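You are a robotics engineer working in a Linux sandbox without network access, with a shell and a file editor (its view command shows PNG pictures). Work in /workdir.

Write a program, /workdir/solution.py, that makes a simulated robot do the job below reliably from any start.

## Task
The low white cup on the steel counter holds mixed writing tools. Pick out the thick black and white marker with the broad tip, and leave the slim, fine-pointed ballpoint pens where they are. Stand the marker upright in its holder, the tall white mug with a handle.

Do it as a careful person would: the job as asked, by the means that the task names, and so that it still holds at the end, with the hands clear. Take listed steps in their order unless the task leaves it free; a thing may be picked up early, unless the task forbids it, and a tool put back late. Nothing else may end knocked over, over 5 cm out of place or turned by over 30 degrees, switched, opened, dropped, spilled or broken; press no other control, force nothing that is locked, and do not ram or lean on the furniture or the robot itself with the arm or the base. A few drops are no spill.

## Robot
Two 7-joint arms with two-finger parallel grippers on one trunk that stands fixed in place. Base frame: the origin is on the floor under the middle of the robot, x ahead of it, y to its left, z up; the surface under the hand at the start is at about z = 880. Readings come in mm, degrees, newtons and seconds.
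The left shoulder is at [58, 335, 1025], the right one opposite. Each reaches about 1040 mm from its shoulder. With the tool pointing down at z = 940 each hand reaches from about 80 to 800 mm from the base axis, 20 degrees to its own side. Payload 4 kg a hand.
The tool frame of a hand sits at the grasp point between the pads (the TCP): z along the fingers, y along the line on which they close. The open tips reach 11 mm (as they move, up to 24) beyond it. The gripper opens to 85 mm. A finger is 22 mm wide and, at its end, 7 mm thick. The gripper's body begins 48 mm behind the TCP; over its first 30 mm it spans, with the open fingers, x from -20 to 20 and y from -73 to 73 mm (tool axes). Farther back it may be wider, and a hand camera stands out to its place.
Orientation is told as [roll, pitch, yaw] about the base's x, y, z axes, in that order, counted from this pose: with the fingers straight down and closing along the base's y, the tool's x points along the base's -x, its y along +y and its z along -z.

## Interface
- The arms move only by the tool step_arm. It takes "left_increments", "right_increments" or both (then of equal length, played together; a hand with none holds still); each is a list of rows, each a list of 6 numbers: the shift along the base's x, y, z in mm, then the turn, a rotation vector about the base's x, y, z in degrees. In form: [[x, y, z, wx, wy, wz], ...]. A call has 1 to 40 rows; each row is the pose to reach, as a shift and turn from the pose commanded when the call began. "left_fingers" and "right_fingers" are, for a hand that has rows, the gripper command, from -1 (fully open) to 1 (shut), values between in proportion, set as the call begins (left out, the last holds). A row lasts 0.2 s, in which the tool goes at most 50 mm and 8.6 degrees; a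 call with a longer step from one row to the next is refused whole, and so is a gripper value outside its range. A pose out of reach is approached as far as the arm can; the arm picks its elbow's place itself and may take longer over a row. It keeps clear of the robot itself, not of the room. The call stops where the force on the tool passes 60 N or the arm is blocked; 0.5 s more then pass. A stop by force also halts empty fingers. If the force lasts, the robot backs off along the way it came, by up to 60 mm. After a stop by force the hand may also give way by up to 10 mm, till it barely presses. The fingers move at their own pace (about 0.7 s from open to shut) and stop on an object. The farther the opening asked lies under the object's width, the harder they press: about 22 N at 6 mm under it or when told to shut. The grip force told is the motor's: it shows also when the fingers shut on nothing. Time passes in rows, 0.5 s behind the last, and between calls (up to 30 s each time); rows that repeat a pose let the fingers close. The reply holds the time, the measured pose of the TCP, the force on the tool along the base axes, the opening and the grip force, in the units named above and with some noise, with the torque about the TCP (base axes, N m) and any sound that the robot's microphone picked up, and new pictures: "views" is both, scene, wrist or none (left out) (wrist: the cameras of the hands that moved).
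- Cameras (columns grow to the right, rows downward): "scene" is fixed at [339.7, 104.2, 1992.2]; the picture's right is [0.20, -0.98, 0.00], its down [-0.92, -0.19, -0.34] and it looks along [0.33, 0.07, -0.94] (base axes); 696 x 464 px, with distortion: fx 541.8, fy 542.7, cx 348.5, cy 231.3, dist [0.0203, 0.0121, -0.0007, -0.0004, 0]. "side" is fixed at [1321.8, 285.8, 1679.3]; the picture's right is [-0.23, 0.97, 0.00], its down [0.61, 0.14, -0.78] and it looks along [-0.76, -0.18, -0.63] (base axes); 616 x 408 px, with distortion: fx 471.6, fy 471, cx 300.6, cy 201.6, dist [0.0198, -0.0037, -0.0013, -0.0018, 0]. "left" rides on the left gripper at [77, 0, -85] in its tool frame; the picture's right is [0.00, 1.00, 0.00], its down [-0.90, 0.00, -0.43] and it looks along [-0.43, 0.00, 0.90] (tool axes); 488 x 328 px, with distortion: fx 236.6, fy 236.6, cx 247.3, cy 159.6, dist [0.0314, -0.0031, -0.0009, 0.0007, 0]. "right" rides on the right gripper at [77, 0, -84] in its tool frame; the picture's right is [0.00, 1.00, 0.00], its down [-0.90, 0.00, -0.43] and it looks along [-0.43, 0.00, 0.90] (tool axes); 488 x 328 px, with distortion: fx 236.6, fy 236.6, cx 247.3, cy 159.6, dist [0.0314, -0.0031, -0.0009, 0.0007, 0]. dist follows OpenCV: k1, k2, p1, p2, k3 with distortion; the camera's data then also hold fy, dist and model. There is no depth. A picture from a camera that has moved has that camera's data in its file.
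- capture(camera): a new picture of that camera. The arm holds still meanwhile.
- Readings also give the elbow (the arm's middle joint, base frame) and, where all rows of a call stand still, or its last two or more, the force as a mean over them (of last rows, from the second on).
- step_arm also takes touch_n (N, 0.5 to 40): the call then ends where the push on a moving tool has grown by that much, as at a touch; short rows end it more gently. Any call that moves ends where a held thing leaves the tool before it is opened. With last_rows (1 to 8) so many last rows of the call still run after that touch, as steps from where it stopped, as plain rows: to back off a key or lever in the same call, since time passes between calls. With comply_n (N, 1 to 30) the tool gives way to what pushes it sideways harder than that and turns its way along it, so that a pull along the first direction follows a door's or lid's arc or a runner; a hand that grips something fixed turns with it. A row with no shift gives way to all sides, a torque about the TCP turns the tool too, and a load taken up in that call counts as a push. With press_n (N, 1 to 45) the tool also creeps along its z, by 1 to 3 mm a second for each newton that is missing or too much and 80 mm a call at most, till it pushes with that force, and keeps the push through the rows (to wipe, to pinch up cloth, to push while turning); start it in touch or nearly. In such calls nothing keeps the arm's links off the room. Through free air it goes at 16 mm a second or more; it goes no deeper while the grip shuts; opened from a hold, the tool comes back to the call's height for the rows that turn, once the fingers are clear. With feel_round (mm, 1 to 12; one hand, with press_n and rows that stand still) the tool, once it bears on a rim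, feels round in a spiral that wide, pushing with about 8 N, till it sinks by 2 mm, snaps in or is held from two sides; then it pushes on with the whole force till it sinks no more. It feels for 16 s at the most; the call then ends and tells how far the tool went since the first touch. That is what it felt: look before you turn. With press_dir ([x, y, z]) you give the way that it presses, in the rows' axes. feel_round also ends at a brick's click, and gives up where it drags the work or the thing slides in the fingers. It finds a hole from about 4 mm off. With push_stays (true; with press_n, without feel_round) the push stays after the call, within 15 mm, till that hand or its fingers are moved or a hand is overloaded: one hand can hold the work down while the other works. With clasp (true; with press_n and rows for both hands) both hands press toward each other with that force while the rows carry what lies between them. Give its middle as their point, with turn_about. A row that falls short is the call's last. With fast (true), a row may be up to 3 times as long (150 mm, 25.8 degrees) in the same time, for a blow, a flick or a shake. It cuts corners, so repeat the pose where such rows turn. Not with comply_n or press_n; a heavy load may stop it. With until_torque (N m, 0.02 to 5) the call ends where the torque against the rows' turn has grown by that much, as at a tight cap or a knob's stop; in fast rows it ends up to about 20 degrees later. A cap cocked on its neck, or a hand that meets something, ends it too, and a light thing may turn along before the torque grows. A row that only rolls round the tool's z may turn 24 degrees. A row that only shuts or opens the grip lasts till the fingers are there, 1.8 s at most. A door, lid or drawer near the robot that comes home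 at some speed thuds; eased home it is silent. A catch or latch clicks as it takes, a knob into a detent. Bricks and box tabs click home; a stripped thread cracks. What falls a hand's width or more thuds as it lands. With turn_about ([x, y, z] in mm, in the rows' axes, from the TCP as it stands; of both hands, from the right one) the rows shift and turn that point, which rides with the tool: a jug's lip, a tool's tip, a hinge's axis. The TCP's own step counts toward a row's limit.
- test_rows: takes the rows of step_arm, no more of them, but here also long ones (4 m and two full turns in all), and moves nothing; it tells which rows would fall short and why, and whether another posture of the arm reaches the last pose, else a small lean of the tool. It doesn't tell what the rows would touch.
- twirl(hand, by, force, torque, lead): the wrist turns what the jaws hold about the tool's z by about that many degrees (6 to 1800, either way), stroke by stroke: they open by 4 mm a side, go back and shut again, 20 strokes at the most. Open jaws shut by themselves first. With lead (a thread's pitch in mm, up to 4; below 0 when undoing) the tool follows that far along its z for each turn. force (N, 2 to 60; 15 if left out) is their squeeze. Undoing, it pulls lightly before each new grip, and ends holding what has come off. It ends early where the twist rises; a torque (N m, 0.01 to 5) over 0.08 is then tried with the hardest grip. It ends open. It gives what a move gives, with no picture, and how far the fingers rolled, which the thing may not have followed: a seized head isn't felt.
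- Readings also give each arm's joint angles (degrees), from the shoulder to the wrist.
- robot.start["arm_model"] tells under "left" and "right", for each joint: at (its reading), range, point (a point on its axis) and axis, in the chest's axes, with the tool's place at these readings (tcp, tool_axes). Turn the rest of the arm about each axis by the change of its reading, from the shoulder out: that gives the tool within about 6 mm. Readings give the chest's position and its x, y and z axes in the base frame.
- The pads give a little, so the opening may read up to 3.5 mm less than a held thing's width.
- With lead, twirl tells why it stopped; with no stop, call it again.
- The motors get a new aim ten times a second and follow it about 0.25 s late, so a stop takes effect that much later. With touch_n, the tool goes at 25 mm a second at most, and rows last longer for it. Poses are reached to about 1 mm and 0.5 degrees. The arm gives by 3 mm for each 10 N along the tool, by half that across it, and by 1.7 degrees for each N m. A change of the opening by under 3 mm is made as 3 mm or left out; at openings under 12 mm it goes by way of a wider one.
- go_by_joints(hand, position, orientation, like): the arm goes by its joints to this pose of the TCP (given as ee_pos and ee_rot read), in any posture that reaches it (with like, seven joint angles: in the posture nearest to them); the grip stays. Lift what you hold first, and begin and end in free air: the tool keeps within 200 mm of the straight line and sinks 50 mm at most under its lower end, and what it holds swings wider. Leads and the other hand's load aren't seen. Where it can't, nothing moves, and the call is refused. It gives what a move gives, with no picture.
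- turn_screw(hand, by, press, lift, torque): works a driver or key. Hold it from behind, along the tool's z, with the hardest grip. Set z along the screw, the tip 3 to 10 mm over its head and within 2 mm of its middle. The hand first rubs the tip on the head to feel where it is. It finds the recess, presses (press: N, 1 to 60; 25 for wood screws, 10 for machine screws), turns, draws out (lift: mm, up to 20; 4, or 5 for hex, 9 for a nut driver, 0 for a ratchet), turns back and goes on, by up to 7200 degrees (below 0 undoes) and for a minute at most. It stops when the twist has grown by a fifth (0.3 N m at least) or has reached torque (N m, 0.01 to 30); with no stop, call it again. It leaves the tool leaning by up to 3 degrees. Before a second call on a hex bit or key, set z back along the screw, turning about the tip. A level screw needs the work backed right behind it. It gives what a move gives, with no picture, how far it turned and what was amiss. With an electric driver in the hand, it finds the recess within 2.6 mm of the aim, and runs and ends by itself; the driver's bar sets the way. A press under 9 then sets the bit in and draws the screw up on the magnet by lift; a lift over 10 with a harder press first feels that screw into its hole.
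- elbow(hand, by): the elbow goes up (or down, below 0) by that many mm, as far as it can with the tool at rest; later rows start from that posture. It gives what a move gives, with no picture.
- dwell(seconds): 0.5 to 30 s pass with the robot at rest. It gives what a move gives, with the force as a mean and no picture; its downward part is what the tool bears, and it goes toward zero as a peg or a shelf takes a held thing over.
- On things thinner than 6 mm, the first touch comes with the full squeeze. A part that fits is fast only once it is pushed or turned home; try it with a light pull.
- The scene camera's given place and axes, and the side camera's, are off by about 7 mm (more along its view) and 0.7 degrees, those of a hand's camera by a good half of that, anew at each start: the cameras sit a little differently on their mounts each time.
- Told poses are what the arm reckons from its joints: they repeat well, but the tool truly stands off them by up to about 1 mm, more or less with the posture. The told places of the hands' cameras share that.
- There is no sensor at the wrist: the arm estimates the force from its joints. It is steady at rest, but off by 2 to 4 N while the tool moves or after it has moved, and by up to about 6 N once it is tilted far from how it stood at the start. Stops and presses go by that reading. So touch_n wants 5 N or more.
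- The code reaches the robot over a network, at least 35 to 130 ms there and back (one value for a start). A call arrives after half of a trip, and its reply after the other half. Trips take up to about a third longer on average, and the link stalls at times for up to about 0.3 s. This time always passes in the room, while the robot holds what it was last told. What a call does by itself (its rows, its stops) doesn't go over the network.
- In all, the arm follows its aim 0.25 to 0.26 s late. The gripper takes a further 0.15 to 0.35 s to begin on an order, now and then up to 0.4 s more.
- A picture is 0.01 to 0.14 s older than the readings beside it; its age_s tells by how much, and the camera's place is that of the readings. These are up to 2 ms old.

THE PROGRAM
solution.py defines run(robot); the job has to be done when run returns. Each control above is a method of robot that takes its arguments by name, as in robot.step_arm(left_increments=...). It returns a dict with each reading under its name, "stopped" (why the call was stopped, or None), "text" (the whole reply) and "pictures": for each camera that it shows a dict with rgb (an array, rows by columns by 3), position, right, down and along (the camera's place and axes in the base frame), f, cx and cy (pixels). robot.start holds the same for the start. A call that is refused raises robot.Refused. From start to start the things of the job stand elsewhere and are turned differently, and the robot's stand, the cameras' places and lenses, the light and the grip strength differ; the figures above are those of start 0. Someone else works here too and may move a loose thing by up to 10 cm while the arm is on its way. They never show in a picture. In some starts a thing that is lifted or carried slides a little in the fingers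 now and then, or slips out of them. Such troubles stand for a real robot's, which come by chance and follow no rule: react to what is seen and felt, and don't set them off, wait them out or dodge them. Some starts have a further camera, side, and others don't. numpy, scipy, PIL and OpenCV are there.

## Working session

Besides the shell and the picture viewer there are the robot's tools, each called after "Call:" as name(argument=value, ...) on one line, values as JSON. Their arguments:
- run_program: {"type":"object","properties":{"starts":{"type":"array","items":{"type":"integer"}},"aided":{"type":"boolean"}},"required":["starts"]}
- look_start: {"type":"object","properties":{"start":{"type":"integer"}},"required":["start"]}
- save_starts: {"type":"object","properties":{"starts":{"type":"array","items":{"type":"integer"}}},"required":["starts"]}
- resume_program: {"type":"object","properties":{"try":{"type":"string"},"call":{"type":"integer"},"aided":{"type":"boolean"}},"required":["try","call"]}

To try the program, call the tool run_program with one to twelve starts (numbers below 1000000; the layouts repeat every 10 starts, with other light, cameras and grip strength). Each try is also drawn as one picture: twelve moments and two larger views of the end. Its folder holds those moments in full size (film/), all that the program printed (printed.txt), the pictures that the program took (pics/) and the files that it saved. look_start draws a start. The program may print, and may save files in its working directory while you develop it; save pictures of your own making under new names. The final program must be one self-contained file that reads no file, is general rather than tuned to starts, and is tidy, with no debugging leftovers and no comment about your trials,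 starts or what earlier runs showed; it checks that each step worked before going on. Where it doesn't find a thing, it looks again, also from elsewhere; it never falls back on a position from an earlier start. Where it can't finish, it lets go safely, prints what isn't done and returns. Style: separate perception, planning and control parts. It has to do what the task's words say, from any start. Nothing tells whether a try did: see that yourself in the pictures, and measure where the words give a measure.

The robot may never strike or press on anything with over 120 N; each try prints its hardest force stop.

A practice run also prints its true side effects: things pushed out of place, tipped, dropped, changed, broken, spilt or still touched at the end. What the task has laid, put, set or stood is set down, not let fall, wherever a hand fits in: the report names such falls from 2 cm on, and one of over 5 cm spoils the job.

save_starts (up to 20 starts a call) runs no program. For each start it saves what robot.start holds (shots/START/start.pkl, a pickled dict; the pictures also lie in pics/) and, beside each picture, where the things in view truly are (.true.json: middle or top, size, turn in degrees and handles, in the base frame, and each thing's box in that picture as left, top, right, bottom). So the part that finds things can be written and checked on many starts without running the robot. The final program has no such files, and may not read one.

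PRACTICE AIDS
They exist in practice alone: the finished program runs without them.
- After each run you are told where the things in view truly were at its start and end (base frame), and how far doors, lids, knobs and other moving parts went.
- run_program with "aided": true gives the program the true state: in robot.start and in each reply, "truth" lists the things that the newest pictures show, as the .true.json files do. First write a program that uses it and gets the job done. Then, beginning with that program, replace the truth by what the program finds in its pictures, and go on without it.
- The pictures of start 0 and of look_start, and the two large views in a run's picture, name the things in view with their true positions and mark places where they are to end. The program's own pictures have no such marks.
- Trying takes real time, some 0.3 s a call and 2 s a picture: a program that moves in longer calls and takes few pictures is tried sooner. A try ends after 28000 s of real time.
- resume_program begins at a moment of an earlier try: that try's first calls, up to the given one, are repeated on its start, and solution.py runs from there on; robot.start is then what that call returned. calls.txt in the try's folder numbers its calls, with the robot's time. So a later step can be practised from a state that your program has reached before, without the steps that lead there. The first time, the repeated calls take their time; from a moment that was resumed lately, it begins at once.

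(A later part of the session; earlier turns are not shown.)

```bash
cd /workdir/dev && cat build.sh && cat fb.sh && cat dbg.py && wc -l p*.py && cat p2.py
```

```text
#!/bin/sh
cd /workdir/dev; cat p1.py p2.py p3.py p4.py dbg.py > sol.py; [ -n "$1" ] && cat "$1" >> sol.py; cp sol.py ../solution.py
#!/bin/sh
cd /workdir/dev; rm -f counter.txt; sed "s/CASELIST/$1/" f_drop.py > f_tmp.py; ./build.sh f_tmp.py; python -c "import sol"


# ---- development logging ----
import pickle as _pickle, time as _time
_LOG, _NOTES = [], []
def note(*a):
    def f(x):
        if isinstance(x, Marker): return f"Marker({x.point(70).round(1)}, yaw {np.degrees(np.arctan2(x.axis[1], x.axis[0])):.1f} el {np.degrees(np.arcsin(x.axis[2])):.1f})"
        if isinstance(x, View): return "view"
        if isinstance(x, Vessel): return f"Vessel({x.rim.round(1)})"
        if isinstance(x, (list, np.ndarray)): return str(np.round(x, 2))
        if isinstance(x, float): return f"{x:.2f}"
        return str(x)[:110]
    _NOTES.append(f"[{len(_LOG) - 1}] " + " ".join(f(x) for x in a))
    if _LOG: _LOG[-1]["tag"] = a[0]
class _Spy:
    def __init__(s, robot): s._r = robot
    def __getattr__(s, n):
        f = getattr(s._r, n)
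        if n in ("start", "Refused") or not callable(f): return f
        def g(**k):
            r = f(**k)
            if n != "test_rows": _LOG.append(dict(r, call=n, args=k))
            elif "fall short" in r["text"]: _NOTES.append("test_rows: " + r["text"][:200])
            return r
        return g
_run = run
def run(robot):
    _LOG.append(robot.start)
    try: _run(_Spy(robot))
    finally:
        _pickle.dump(_LOG, open("log.pkl", "wb")); open("notes.txt", "w").write("\n".join(_NOTES) + "\n")
  387 p1.py
  195 p2.py
  227 p3.py
  310 p4.py
 1119 total


# ----- the marker -----

def on_counter(points):
    return np.all((points[..., :2] > WORK_AREA[0]) & (points[..., :2] < WORK_AREA[1]), axis=-1)


def dark_spots(view):
    """Pixels in the middle of dark patches about as wide as the marker."""
    spots = []
    for sigma in (2.2, 3.6, 6.0):
        depth = cv2.GaussianBlur(view.light, (0, 0), 2 * sigma) - cv2.GaussianBlur(view.light, (0, 0), sigma)
        deepest = depth >= cv2.dilate(depth, np.ones((int(2 * sigma) | 1,) * 2))
        spots.append(np.argwhere(deepest & (depth > 0.06) & (view.free > 0))[:, ::-1])
    spots = np.concatenate(spots).astype(float)
    return spots[on_counter(view.on_level(spots, COUNTER_Z + 60))]


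def white_bars(view):
    """Both ends (n, 2, 2) of the white bars that have a dark patch at either end, the clearest first."""
    spots = dark_spots(view)
    a, b = (spots[index] for index in np.triu_indices(len(spots), 1))
    scale = view.pixels_per_mm(view.on_level((a + b) / 2, COUNTER_Z + 60))
    length = np.linalg.norm(b - a, axis=1) / scale
    a, b, scale = (part[(length > 30) & (length < 150)] for part in (a, b, scale))
    shares = np.linspace(0, 1, 60)
    profile = sample(view.light, a[:, None] + shares[:, None] * (b - a)[:, None])
    dark, bright = np.maximum(profile[:, 0], profile[:, -1]), np.percentile(profile[:, 20:40], 15, axis=1)
    white = profile > (bright - 0.45)[:, None]
    first, last = white.argmax(1), len(shares) - 1 - white[:, ::-1].argmax(1)
    ends = a[:, None] + shares[np.c_[first, last]][..., None] * (b - a)[:, None]
    aside = unit(b - a)[:, ::-1] * [1, -1] * 13 * scale[:, None]
    middle = a[:, None] + shares[20:40, None] * (b - a)[:, None]
    surround = np.nan_to_num([sample(view.light, middle + side * aside[:, None]).mean(1) for side in (-1, 1)], nan=9)
    narrow = np.clip(bright - surround.max(0), 0, 0.5)
    kept = np.flatnonzero((bright - dark > 0.7) & (white.sum(1) == last - first + 1))
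    return ends[kept[np.argsort(-(bright - dark + 2 * narrow)[kept])][:120]]


def marker_guesses(view_a, bars_a, view_b, bars_b):
    """Markers whose barrel would make one bar in each of two pictures."""
    rays_a = view_a.rays(bars_a)[:, None]
    rays_b = view_b.rays(np.r_[bars_b, bars_b[:, ::-1]])[None]
    base, cos = view_b.camera.at - view_a.camera.at, dot(rays_a, rays_b)
    sine_squared = np.maximum(1 - cos ** 2, 1e-4)
    on_a = view_a.camera.at + rays_a * (dot(base, rays_a) - cos * dot(base, rays_b)) / sine_squared
    on_b = view_b.camera.at + rays_b * (cos * dot(base, rays_a) - dot(base, rays_b)) / sine_squared
    ends = (on_a + on_b) / 2
    length = np.linalg.norm(ends[..., 0, :] - ends[..., 1, :], axis=-1)
    height = ends[..., 2] - COUNTER_Z
    likely = (np.linalg.norm(on_a - on_b, axis=-1) < 9) & (height > -10) & (height < 170)
    ends = ends[likely.all(-1) & (np.abs(length - (BARREL[1] - BARREL[0])) < 14)]
    ends = np.r_[ends, ends[:, ::-1]]
    axis = unit(ends[:, 0] - ends[:, 1])
    toward = unit(across((view_a.camera.at + view_b.camera.at) / 2 - ends[:, 0], axis))
    return Marker(ends.mean(1) - CAP_RADIUS * toward + np.mean(BARREL) * axis, axis)


def second_best(views, shape):
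    """How well the shape agrees with the second best of the pictures."""
    return sorted(agreement(view, shape) for view in views)[-2]


def showing(views, shape):
    """The pictures in which a good part of the shape would show."""
    return [view for view in views if shape.edges(view).in_picture(view)[2].sum() > 12]


def best_fit(views, guesses, spread, enough, plausible=lambda shape: True):
    """Of several guesses at a shape, the fitted one that two pictures bear out best, or None."""
    found = []
    for guess in guesses:
        usable = showing(views, guess)
        if len(usable) >= 2:
            shape = fit(usable, guess, spread)
            if second_best(usable, shape) >= enough and plausible(shape):
                found.append((sum(support(view, shape.edges(view), 1.5) for view in views), shape))
    return max(found, key=lambda item: item[0])[1] if found else None


def likeliest(views, guesses, slack, count):
    """The few best supported among many marker guesses, no two of them alike."""
    if not len(guesses.end):
        return []
    scores = sum(support(view, guesses.edges(view), slack) for view in views)
    chosen = []
    while len(chosen) < count and np.max(scores, initial=0) > 0:
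        best = guesses[np.argmax(scores)]
        chosen.append(best)
        scores[(np.linalg.norm(guesses.end - best.end, axis=1) < 3 * slack)
               & (angle_between(guesses.axis, best.axis) < 4 * slack)] = 0
    return chosen


def find_marker(views):
    """The marker, where at least two of the pictures show it, or None."""
    sightings = [(view, bars) for view in views if len(bars := white_bars(view))]
    guesses = [marker_guesses(*a, *b) for a, b in itertools.combinations(sightings, 2)]
    if not sum(len(guess.end) for guess in guesses):
        return None
    guesses = Marker(np.concatenate([g.end for g in guesses]), np.concatenate([g.axis for g in guesses]))
    return best_fit(views, likeliest(views, guesses, 4.0, 5), MARKER_SPREAD, 0.55)


def grip_contrast(view, marker):
    """How much darker the marker's grip looks than its barrel (log ratio); 0 where cap or fingers hide them."""
    toward = unit(across(view.camera.at - marker.end, marker.axis))
    uv = np.array([view.project(marker.point(GRIP[0] + s) + 8 * toward) for s in (-15, 6, 14, 22)])
    cap = marker.point(CAP[1])
    past_cap = np.linalg.norm(uv[0] - view.project(cap), axis=-1) > CAP_RADIUS * view.pixels_per_mm(cap) + 4
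    light = sample(view.light, uv)
    return np.where(past_cap & view.shows(uv).all(0), light[0] - light[1:].min(0), 0)


def find_held_marker(views, held):
    """How the marker lies between the pads (tool frame): as before, unless it is clearly seen to have swung."""
    views = [view.from_tool() for view in views]
    closing = np.array([0.0, 1.0, 0.0])
    changes = grid(np.arange(-40, 41, 2.5), np.arange(-6, 19, 4), np.arange(-12, 12.1, 1.5), (-1.2, 0, 1.2))
    swing, down, aside, off_middle = changes.T[..., None]
    axis = np.cos(np.radians(swing)) * held.axis + np.sin(np.radians(swing)) * np.cross(closing, held.axis)
    from_end = held.end @ held.axis
    ends = held.point(from_end) + (from_end - down) * axis + aside * np.cross(closing, axis) + off_middle * closing
    guesses = Marker(ends, axis)

    def grip_shows(marker):
        return np.minimum(*(grip_contrast(view, marker) for view in views)) > 0.3

    found = best_fit(views, likeliest(views, guesses[grip_shows(guesses)], 1.0, 5), np.full(5, 2.0), 0.5, grip_shows)
    if found is None or angle_between(found.axis, held.axis) < 5:
        return held
    return Marker(found.end * (1 - closing), unit(found.axis * (1 - closing)))


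def plug_contrast(view, ends):
    """How much brighter than its black surround the plug would look, were the blunt end at these points."""
    around = level_circle(12) @ view.camera.axes.T
    plug, *rings = (sample(view.light, view.project(ends[:, None] + radius * around)) for radius in (4, 7, 8.5, 10))
    return np.nan_to_num(plug.min(1) - np.min(rings, axis=0).mean(1))


def find_end_over(mug, views):
    """The marker's blunt end, if the pictures show it over the mug's opening at about a standing marker's height."""
    standing_out = MARKER_LENGTH - MUG_DEPTH
    ends = mug.rim + grid(*[np.arange(-48, 48.1, 1.5)] * 2, np.arange(standing_out - 16, standing_out + 16, 3))
    contrast = np.min([plug_contrast(view, ends) for view in views], axis=0)
    return ends[contrast.argmax()] if contrast.max() > 0.6 else None


# ----- the mug, the cup and the pens -----

def find_vessel(views, shape, near=None, within=160.0):
    """A cup or mug of the given shape that two of the pictures show, or None."""
    outer, inner, height = shape
    low, high = WORK_AREA if near is None else (near[:2] - within - outer, near[:2] + within + outer)
    cell = 2.0
    xs, ys = np.arange(low[0], high[0], cell), np.arange(low[1], high[1], cell)
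    level = grid(xs, ys, [COUNTER_Z + height]).reshape(len(xs), len(ys), 3)
    offsets = cell * np.arange(-int(outer / cell) - 2, int(outer / cell) + 3)
    offsets = offsets[:, None] + 1j * offsets
    ring = (np.abs(offsets) > inner - 2) & (np.abs(offsets) < outer + 2)
    ring = ring / ring.sum()
    radial, covered = 0, 0
    for view in views:
        uv = view.project(level)
        shown = view.shows(uv)
        along_x, along_y = np.gradient(np.where(shown, sample(view.light, uv), np.nan))
        slope = np.nan_to_num(along_x + 1j * along_y)
        radial = radial + slope ** 2 / (np.abs(slope) ** 2 + 0.04 ** 2)
        covered = covered + shown
    scores = fftconvolve(radial, ring * np.exp(-2j * np.angle(offsets)), "same").real
    scores /= np.maximum(fftconvolve(covered, ring, "same"), 1.6)
    guesses = []
    while len(guesses) < 3 and scores.max() > 0.15:
        rim = level.reshape(-1, 3)[scores.argmax()]
        guesses.append(Vessel(rim, outer, inner))
        scores[np.linalg.norm(level - rim, axis=-1) < outer] = 0
    return best_fit(views, guesses, np.full(3, 8.0), 0.45, lambda vessel: abs(vessel.rim[2] - COUNTER_Z - height) < 12)


def find_pens(views, cup):
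    """Points on the pens that lean in the cup, found by their coloured caps."""
    spots = cup.rim + grid(np.arange(-110, 111, 3), np.arange(-110, 111, 3), np.arange(15, 100, 3))
    votes, seen_by = np.zeros((2, len(spots))), np.zeros(len(spots))
    for view in views:
        red, green, blue = np.moveaxis(np.log(view.rgb + 10), -1, 0)
        uv = view.project(spots)
        shown = view.shows(uv)
        votes += shown & np.array([sample(red - green, uv) > 0.45, sample(blue - red, uv) > 0.35])
        seen_by += shown
    caps = spots[(seen_by >= 2) & (votes.max(0) == seen_by)]
    crossing = (cup.rim + np.r_[cup.rim[:2], COUNTER_Z]) / 2
    points = (caps + np.linspace(-0.05, 0.7, 16)[:, None, None] * (crossing - caps)).reshape(-1, 3)
    return np.unique(np.round(points / 4), axis=0) * 4
```

```bash
cd /workdir/dev && cat p4.py
```

```text
# ================================= Control =================================

# Most mm and degrees to a row.
BRISK, STEADY, SLOW, CREEP = (40.0, 8.0), (22.0, 5.0), (5.0, 2.0), (3.0, 2.0)
TRIES = 5


class Setback(Exception):
    """A step didn't work, and the job has to be taken up again by looking."""


class Hand:
    def __init__(self, robot, side):
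        self.robot, self.side, self.reading = robot, side, robot.start
        self.mount = np.zeros(6)

    @property
    def pose(self):
        rotation = Rotation.from_euler("xyz", self.reading[f"{self.side}_ee_rot"], degrees=True)
        return Pose(np.array(self.reading[f"{self.side}_ee_pos"], float), rotation.as_matrix() @ TOOL_DOWN)

    @property
    def opening(self):
        return self.reading[f"{self.side}_grip_width"]

    def holds_marker(self):
        return 11 < self.opening < 25

    def _row(self, goal):
        pose = self.pose
        return np.r_[goal.at - pose.at, Rotation.from_matrix(goal.axes @ pose.axes.T).as_rotvec(degrees=True)]

    def _step(self, rows, **options):
        self.reading = self.robot.step_arm(**{f"{self.side}_increments": np.array(rows).tolist()}, **options)

    def reaches(self, *poses):
        try:
            reply = self.robot.test_rows(**{f"{self.side}_increments": [self._row(pose).tolist() for pose in poses]})
        except self.robot.Refused:
            return False
        return "fall short" not in reply["text"]

    def move(self, goal, pace=STEADY, **options):
        """Goes straight to a pose, easing in and out, and tells whether it got there unhindered."""
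        for _ in range(4):
            row = self._row(goal)
            steps = max(np.linalg.norm(row[:3]) / pace[0], np.linalg.norm(row[3:]) / pace[1])
            speeds = np.r_[0.3, 0.7, np.ones(max(int(np.ceil(steps)) - 2, 0)), 0.7, 0.3, 0]
            self._step(np.outer(np.cumsum(speeds) / speeds.sum(), row)[:40], **options)
            if self.reading["stopped"]:
                return False
            left = self._row(goal)
            if np.linalg.norm(left[:3]) < 3 and np.linalg.norm(left[3:]) < 2:
                return True
        return False

    def go(self, goal, pace=STEADY, **options):
        if not self.move(goal, pace, **options):
            raise Setback(f"the {self.side} hand didn't get to its place ({self.reading['stopped'] or 'out of reach'})")

    def unwind(self, goal):
        """Through free air into an easy posture: by the joints or, where that is refused, by rows."""
        orientation = Rotation.from_matrix(goal.axes @ TOOL_DOWN).as_euler("xyz", degrees=True)
        try:
            self.reading = self.robot.go_by_joints(hand=self.side, position=goal.at.tolist(),
                                                   orientation=orientation.tolist(), like=EASY_POSTURE)
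        except self.robot.Refused:
            ways = [(Pose(goal.at, turn(angle * UP) @ self.pose.axes), goal) for angle in (90, -90)]
            for pose in next((way for way in ways if self.reaches(*way)), [goal]):
                self.go(pose)

    def travel(self, goal, pace=STEADY):
        """Through free air, in another posture where this one doesn't reach."""
        if not self.reaches(goal):
            self.go(raised(self.pose, TURNING_Z))
            self.unwind(raised(goal, TURNING_Z))
        self.go(goal, pace)

    def set_fingers(self, opening):
        self._step(np.zeros((4, 6)), **{f"{self.side}_fingers": 1 - 2 * opening / WIDE_OPENING})

    def look(self):
        self._step(np.zeros((1, 6)), views="wrist")
        return View(self.reading["pictures"][self.side], self.pose, self.opening).corrected(self.mount).masked()

    def look_from(self, pose, pace=BRISK):
        self.travel(pose, pace)
        return self.look()


class Job:
    def __init__(self, robot):
        self.hand, self.idle_hand = Hand(robot, "right"), Hand(robot, "left")
        self.troubles = (Setback, robot.Refused)
        self.mug = None
        self.held = None        # the marker in the tool frame, while it is in the fingers
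        self.taken = None       # the grasp and the marker's place at the last pick
        self.way_back = []      # poses that lead out from between the things

    def do(self):
        self.get_ready()
        for _ in range(TRIES):
            try:
                if self.held is None:
                    if self.taken and self.sees_marker_in_mug(1085):
                        return
                    marker = self.survey()
                    if stands_in(marker, self.mug):
                        return
                    self.pick(marker)
                self.stand_in_mug()
                if self.sees_marker_in_mug(1125):
                    return
                raise Setback("the marker isn't seen standing in the mug")
            except self.troubles as trouble:
                print(f"Setback: {trouble}.")
                self.withdraw()
        raise Setback("the tries are used up")

    # ----- looking -----

    def get_ready(self):
        """Takes the idle hand out of the way, turns the working hand's camera outward and calibrates it."""
        idle = self.idle_hand.pose
        self.idle_hand.move(idle.shifted(np.maximum([0, 430, 1130] - idle.at, 0) * [0, 1, 1]), BRISK)
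        self.hand.unwind(survey_poses()[0])
        if self.hand.opening < 82:
            self.hand.set_fingers(WIDE_OPENING)
        view = self.hand.look()
        self.hand.mount, _ = fit_mount([view], guess_mount(view))

    def survey(self, with_marker=True):
        """Looks over the counter until it has seen the mug and, if asked, the marker."""
        views, mug, marker = [], None, None
        for pose in survey_poses():
            if views and not self.hand.reaches(pose):
                continue
            views = views[-2:] + [self.hand.look_from(pose, BRISK if with_marker else STEADY)]
            if len(views) < 2:
                continue
            mug = mug or find_vessel(views, MUG_SHAPE)
            self.mug = mug or self.mug
            if with_marker:
                marker = marker or find_marker(views)
            if mug and (marker or not with_marker):
                return marker
        raise Setback(f"the {'marker' if mug else 'mug'} wasn't found")

    def sees_marker_in_mug(self, height):
        views = [self.hand.look_from(pose) for pose in poses_to_see(self.mug.rim, height)]
        mug = find_vessel(views, MUG_SHAPE, near=self.mug.rim)
        self.mug = mug or self.mug
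        marker = mug and find_marker_in(mug, views)
        note("end", marker, marker and second_best(views, marker))
        return bool(marker) and stands_in(marker, mug)

    def check_marker(self, marker, views):
        """Adds a picture from here to the views and refines the marker's place, if it is still there."""
        views.append(self.hand.look())
        mount, marker = fit_mount(views, self.hand.mount, fit(views, marker, MARKER_SPREAD))
        note("refined", marker, mount, [agreement(v.corrected(mount), marker) for v in views])
        if min(agreement(v.corrected(mount), marker) for v in views) < 0.45:
            raise Setback("the marker isn't where it was seen")
        self.hand.mount = mount
        views[:] = [v.corrected(mount) for v in views]
        return marker

    def check_mug(self):
        """With the marker in the mug: refines the mug's place, if the fingers leave enough of its rim in view."""
        view = self.hand.look()
        if showing([view], self.mug):
            mug = fit([view], self.mug, np.array([5.0, 5.0, 0.0]), reaches=(4, 2.5, 1.5))
            note("in", mug, agreement(view, mug))
            if agreement(view, mug) < 0.35:
                raise Setback("the mug isn't seen round the marker")
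            self.mug = mug

    def check_grip(self):
        if not self.hand.holds_marker():
            raise Setback("the marker slipped out of the fingers")

    # ----- picking -----

    def choose_grasp(self, marker, views):
        """The best grasp that the arm can carry through, if need be after a change of posture."""
        cup = find_vessel(views, CUP_SHAPE, near=marker.point(MARKER_LENGTH / 2))
        grasps = list(itertools.islice(plan_grasps(marker, self.mug, cup, cup and find_pens(views, cup)), 20))
        for other_posture in (False, True) if grasps else ():
            if other_posture:
                self.hand.go(raised(self.hand.pose, TURNING_Z))
                self.hand.unwind(raised(grasps[0].way_in(marker)[0], TURNING_Z))
            for grasp in grasps:
                if self.hand.reaches(*grasp.way_in(marker), *grasp.way_out(marker)):
                    note("grasp", grasp, marker, cup)
                    return grasp
        raise Setback("the hand can't get at the marker")

    def pick(self, seen):
        views = [self.hand.look_from(pose) for pose in poses_to_see(seen.point(MARKER_LENGTH / 2), 1070)]
        marker = find_marker(views)
        if marker is None:
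            raise Setback("the marker isn't where it was seen")
        grasp = self.choose_grasp(marker, views)

        above, start, _ = grasp.way_in(marker)
        self.hand.go(above)
        self.way_back = [above]
        self.hand.go(start)
        marker = self.check_marker(marker, views)
        self.way_back = [start, above]
        self.hand.set_fingers(grasp.opening)
        _, start, pose = grasp.way_in(marker)
        self.hand.go(start, SLOW)
        self.hand.go(between(start, pose, 0.93), SLOW, touch_n=8)
        marker = self.check_marker(marker, views)
        self.hand.move(grasp.pose(marker), CREEP, touch_n=6)
        if self.hand.opening > NARROW_OPENING + 3:
            self.hand.set_fingers(NARROW_OPENING)
        self.hand.set_fingers(0)
        if not self.hand.holds_marker():
            self.hand.set_fingers(grasp.opening)
            raise Setback("the fingers didn't shut on the marker")

        self.held, self.taken, self.way_back = grasp.held(), (grasp, marker), []
        for pose, pace in zip(grasp.way_out(marker), (SLOW, STEADY, STEADY)):
            self.hand.go(pose, pace)
            self.check_grip()

    # ----- standing it in the mug -----

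    def aim_at_mug(self):
        """Carries the marker upright to the mug, and finds both anew from there."""
        for _ in range(3):
            expected = self.mug.rim
            views = [self.hand.look_from(pose, STEADY) for pose in poses_to_aim(self.mug)]
            self.check_grip()
            self.held = find_held_marker(views, self.held)
            note("held", self.held.end, self.held.axis)
            mug = find_vessel(views, MUG_SHAPE, near=expected)
            note("mug", mug)
            if mug is None:
                self.survey(with_marker=False)
                continue
            self.mug = mug
            if np.linalg.norm(mug.rim - expected) < 30:
                return
        raise Setback("the mug isn't where it was seen")

    def stand_in_mug(self):
        self.aim_at_mug()
        heading = bearing_of(self.mug.rim)
        self.hand.travel(standing(self.held, self.mug.rim + TIP_HEIGHT * UP, heading))
        self.way_back = [self.hand.pose]
        self.hand.go(set_down_pose(self.held, self.mug, heading).shifted(50 * UP), SLOW, touch_n=6)
        self.check_mug()
        self.hand.move(set_down_pose(self.held, self.mug, heading).shifted(-7 * UP), CREEP, touch_n=5)
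        self.check_grip()
        self.check_mug()
        # A marker that has slid down in the fingers meets the floor early, by a cap's length at most.
        early = self.held.to_base(self.hand.pose).point(MARKER_LENGTH)[2] - (self.mug.rim[2] - MUG_DEPTH)
        note("down", early, self.hand.reading["stopped"])
        if early > CAP[1]:
            raise Setback("the marker didn't get down to the mug's floor")
        self.hand.set_fingers(RELEASE_OPENING)
        self.held, pose = None, self.hand.pose
        self.hand.go(pose.shifted(50 * UP - 20 * level(heading)), SLOW)
        self.way_back = []
        self.hand.go(pose.shifted(120 * UP - 80 * level(heading)), right_fingers=-1)

    # ----- backing out -----

    def withdraw(self):
        """Backs out the way the hand came and rises clear of the things on the counter."""
        for pose in self.way_back:
            self.hand.move(pose)
        self.way_back = []
        self.hand.move(raised(self.hand.pose, TURNING_Z))
        if self.held is None or not self.hand.holds_marker():
            self.held = None
            self.hand.set_fingers(WIDE_OPENING)

    def put_back(self):
        """Lays the marker, if it is still held, where it was taken from."""
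        if self.held is None:
            return
        grasp, marker = self.taken
        above, start, pose = grasp.way_in(marker)
        loose, clear, high = grasp.way_out(marker)
        self.hand.travel(high)
        self.hand.go(clear)
        if self.hand.move(loose, SLOW, touch_n=5):
            self.hand.move(pose, CREEP, touch_n=5)
        self.hand.set_fingers(grasp.opening)
        self.held, self.way_back = None, [start, above]
        self.withdraw()


def run(robot):
    job = Job(robot)
    try:
        job.do()
        print("Done: the marker stands in the mug.")
    except job.troubles as trouble:
        print(f"Not done: the marker isn't seen standing in the mug ({trouble}).")
        try:
            job.put_back()
        except job.troubles as trouble:
            print(f"Nor could the marker be put back ({trouble}).")
```

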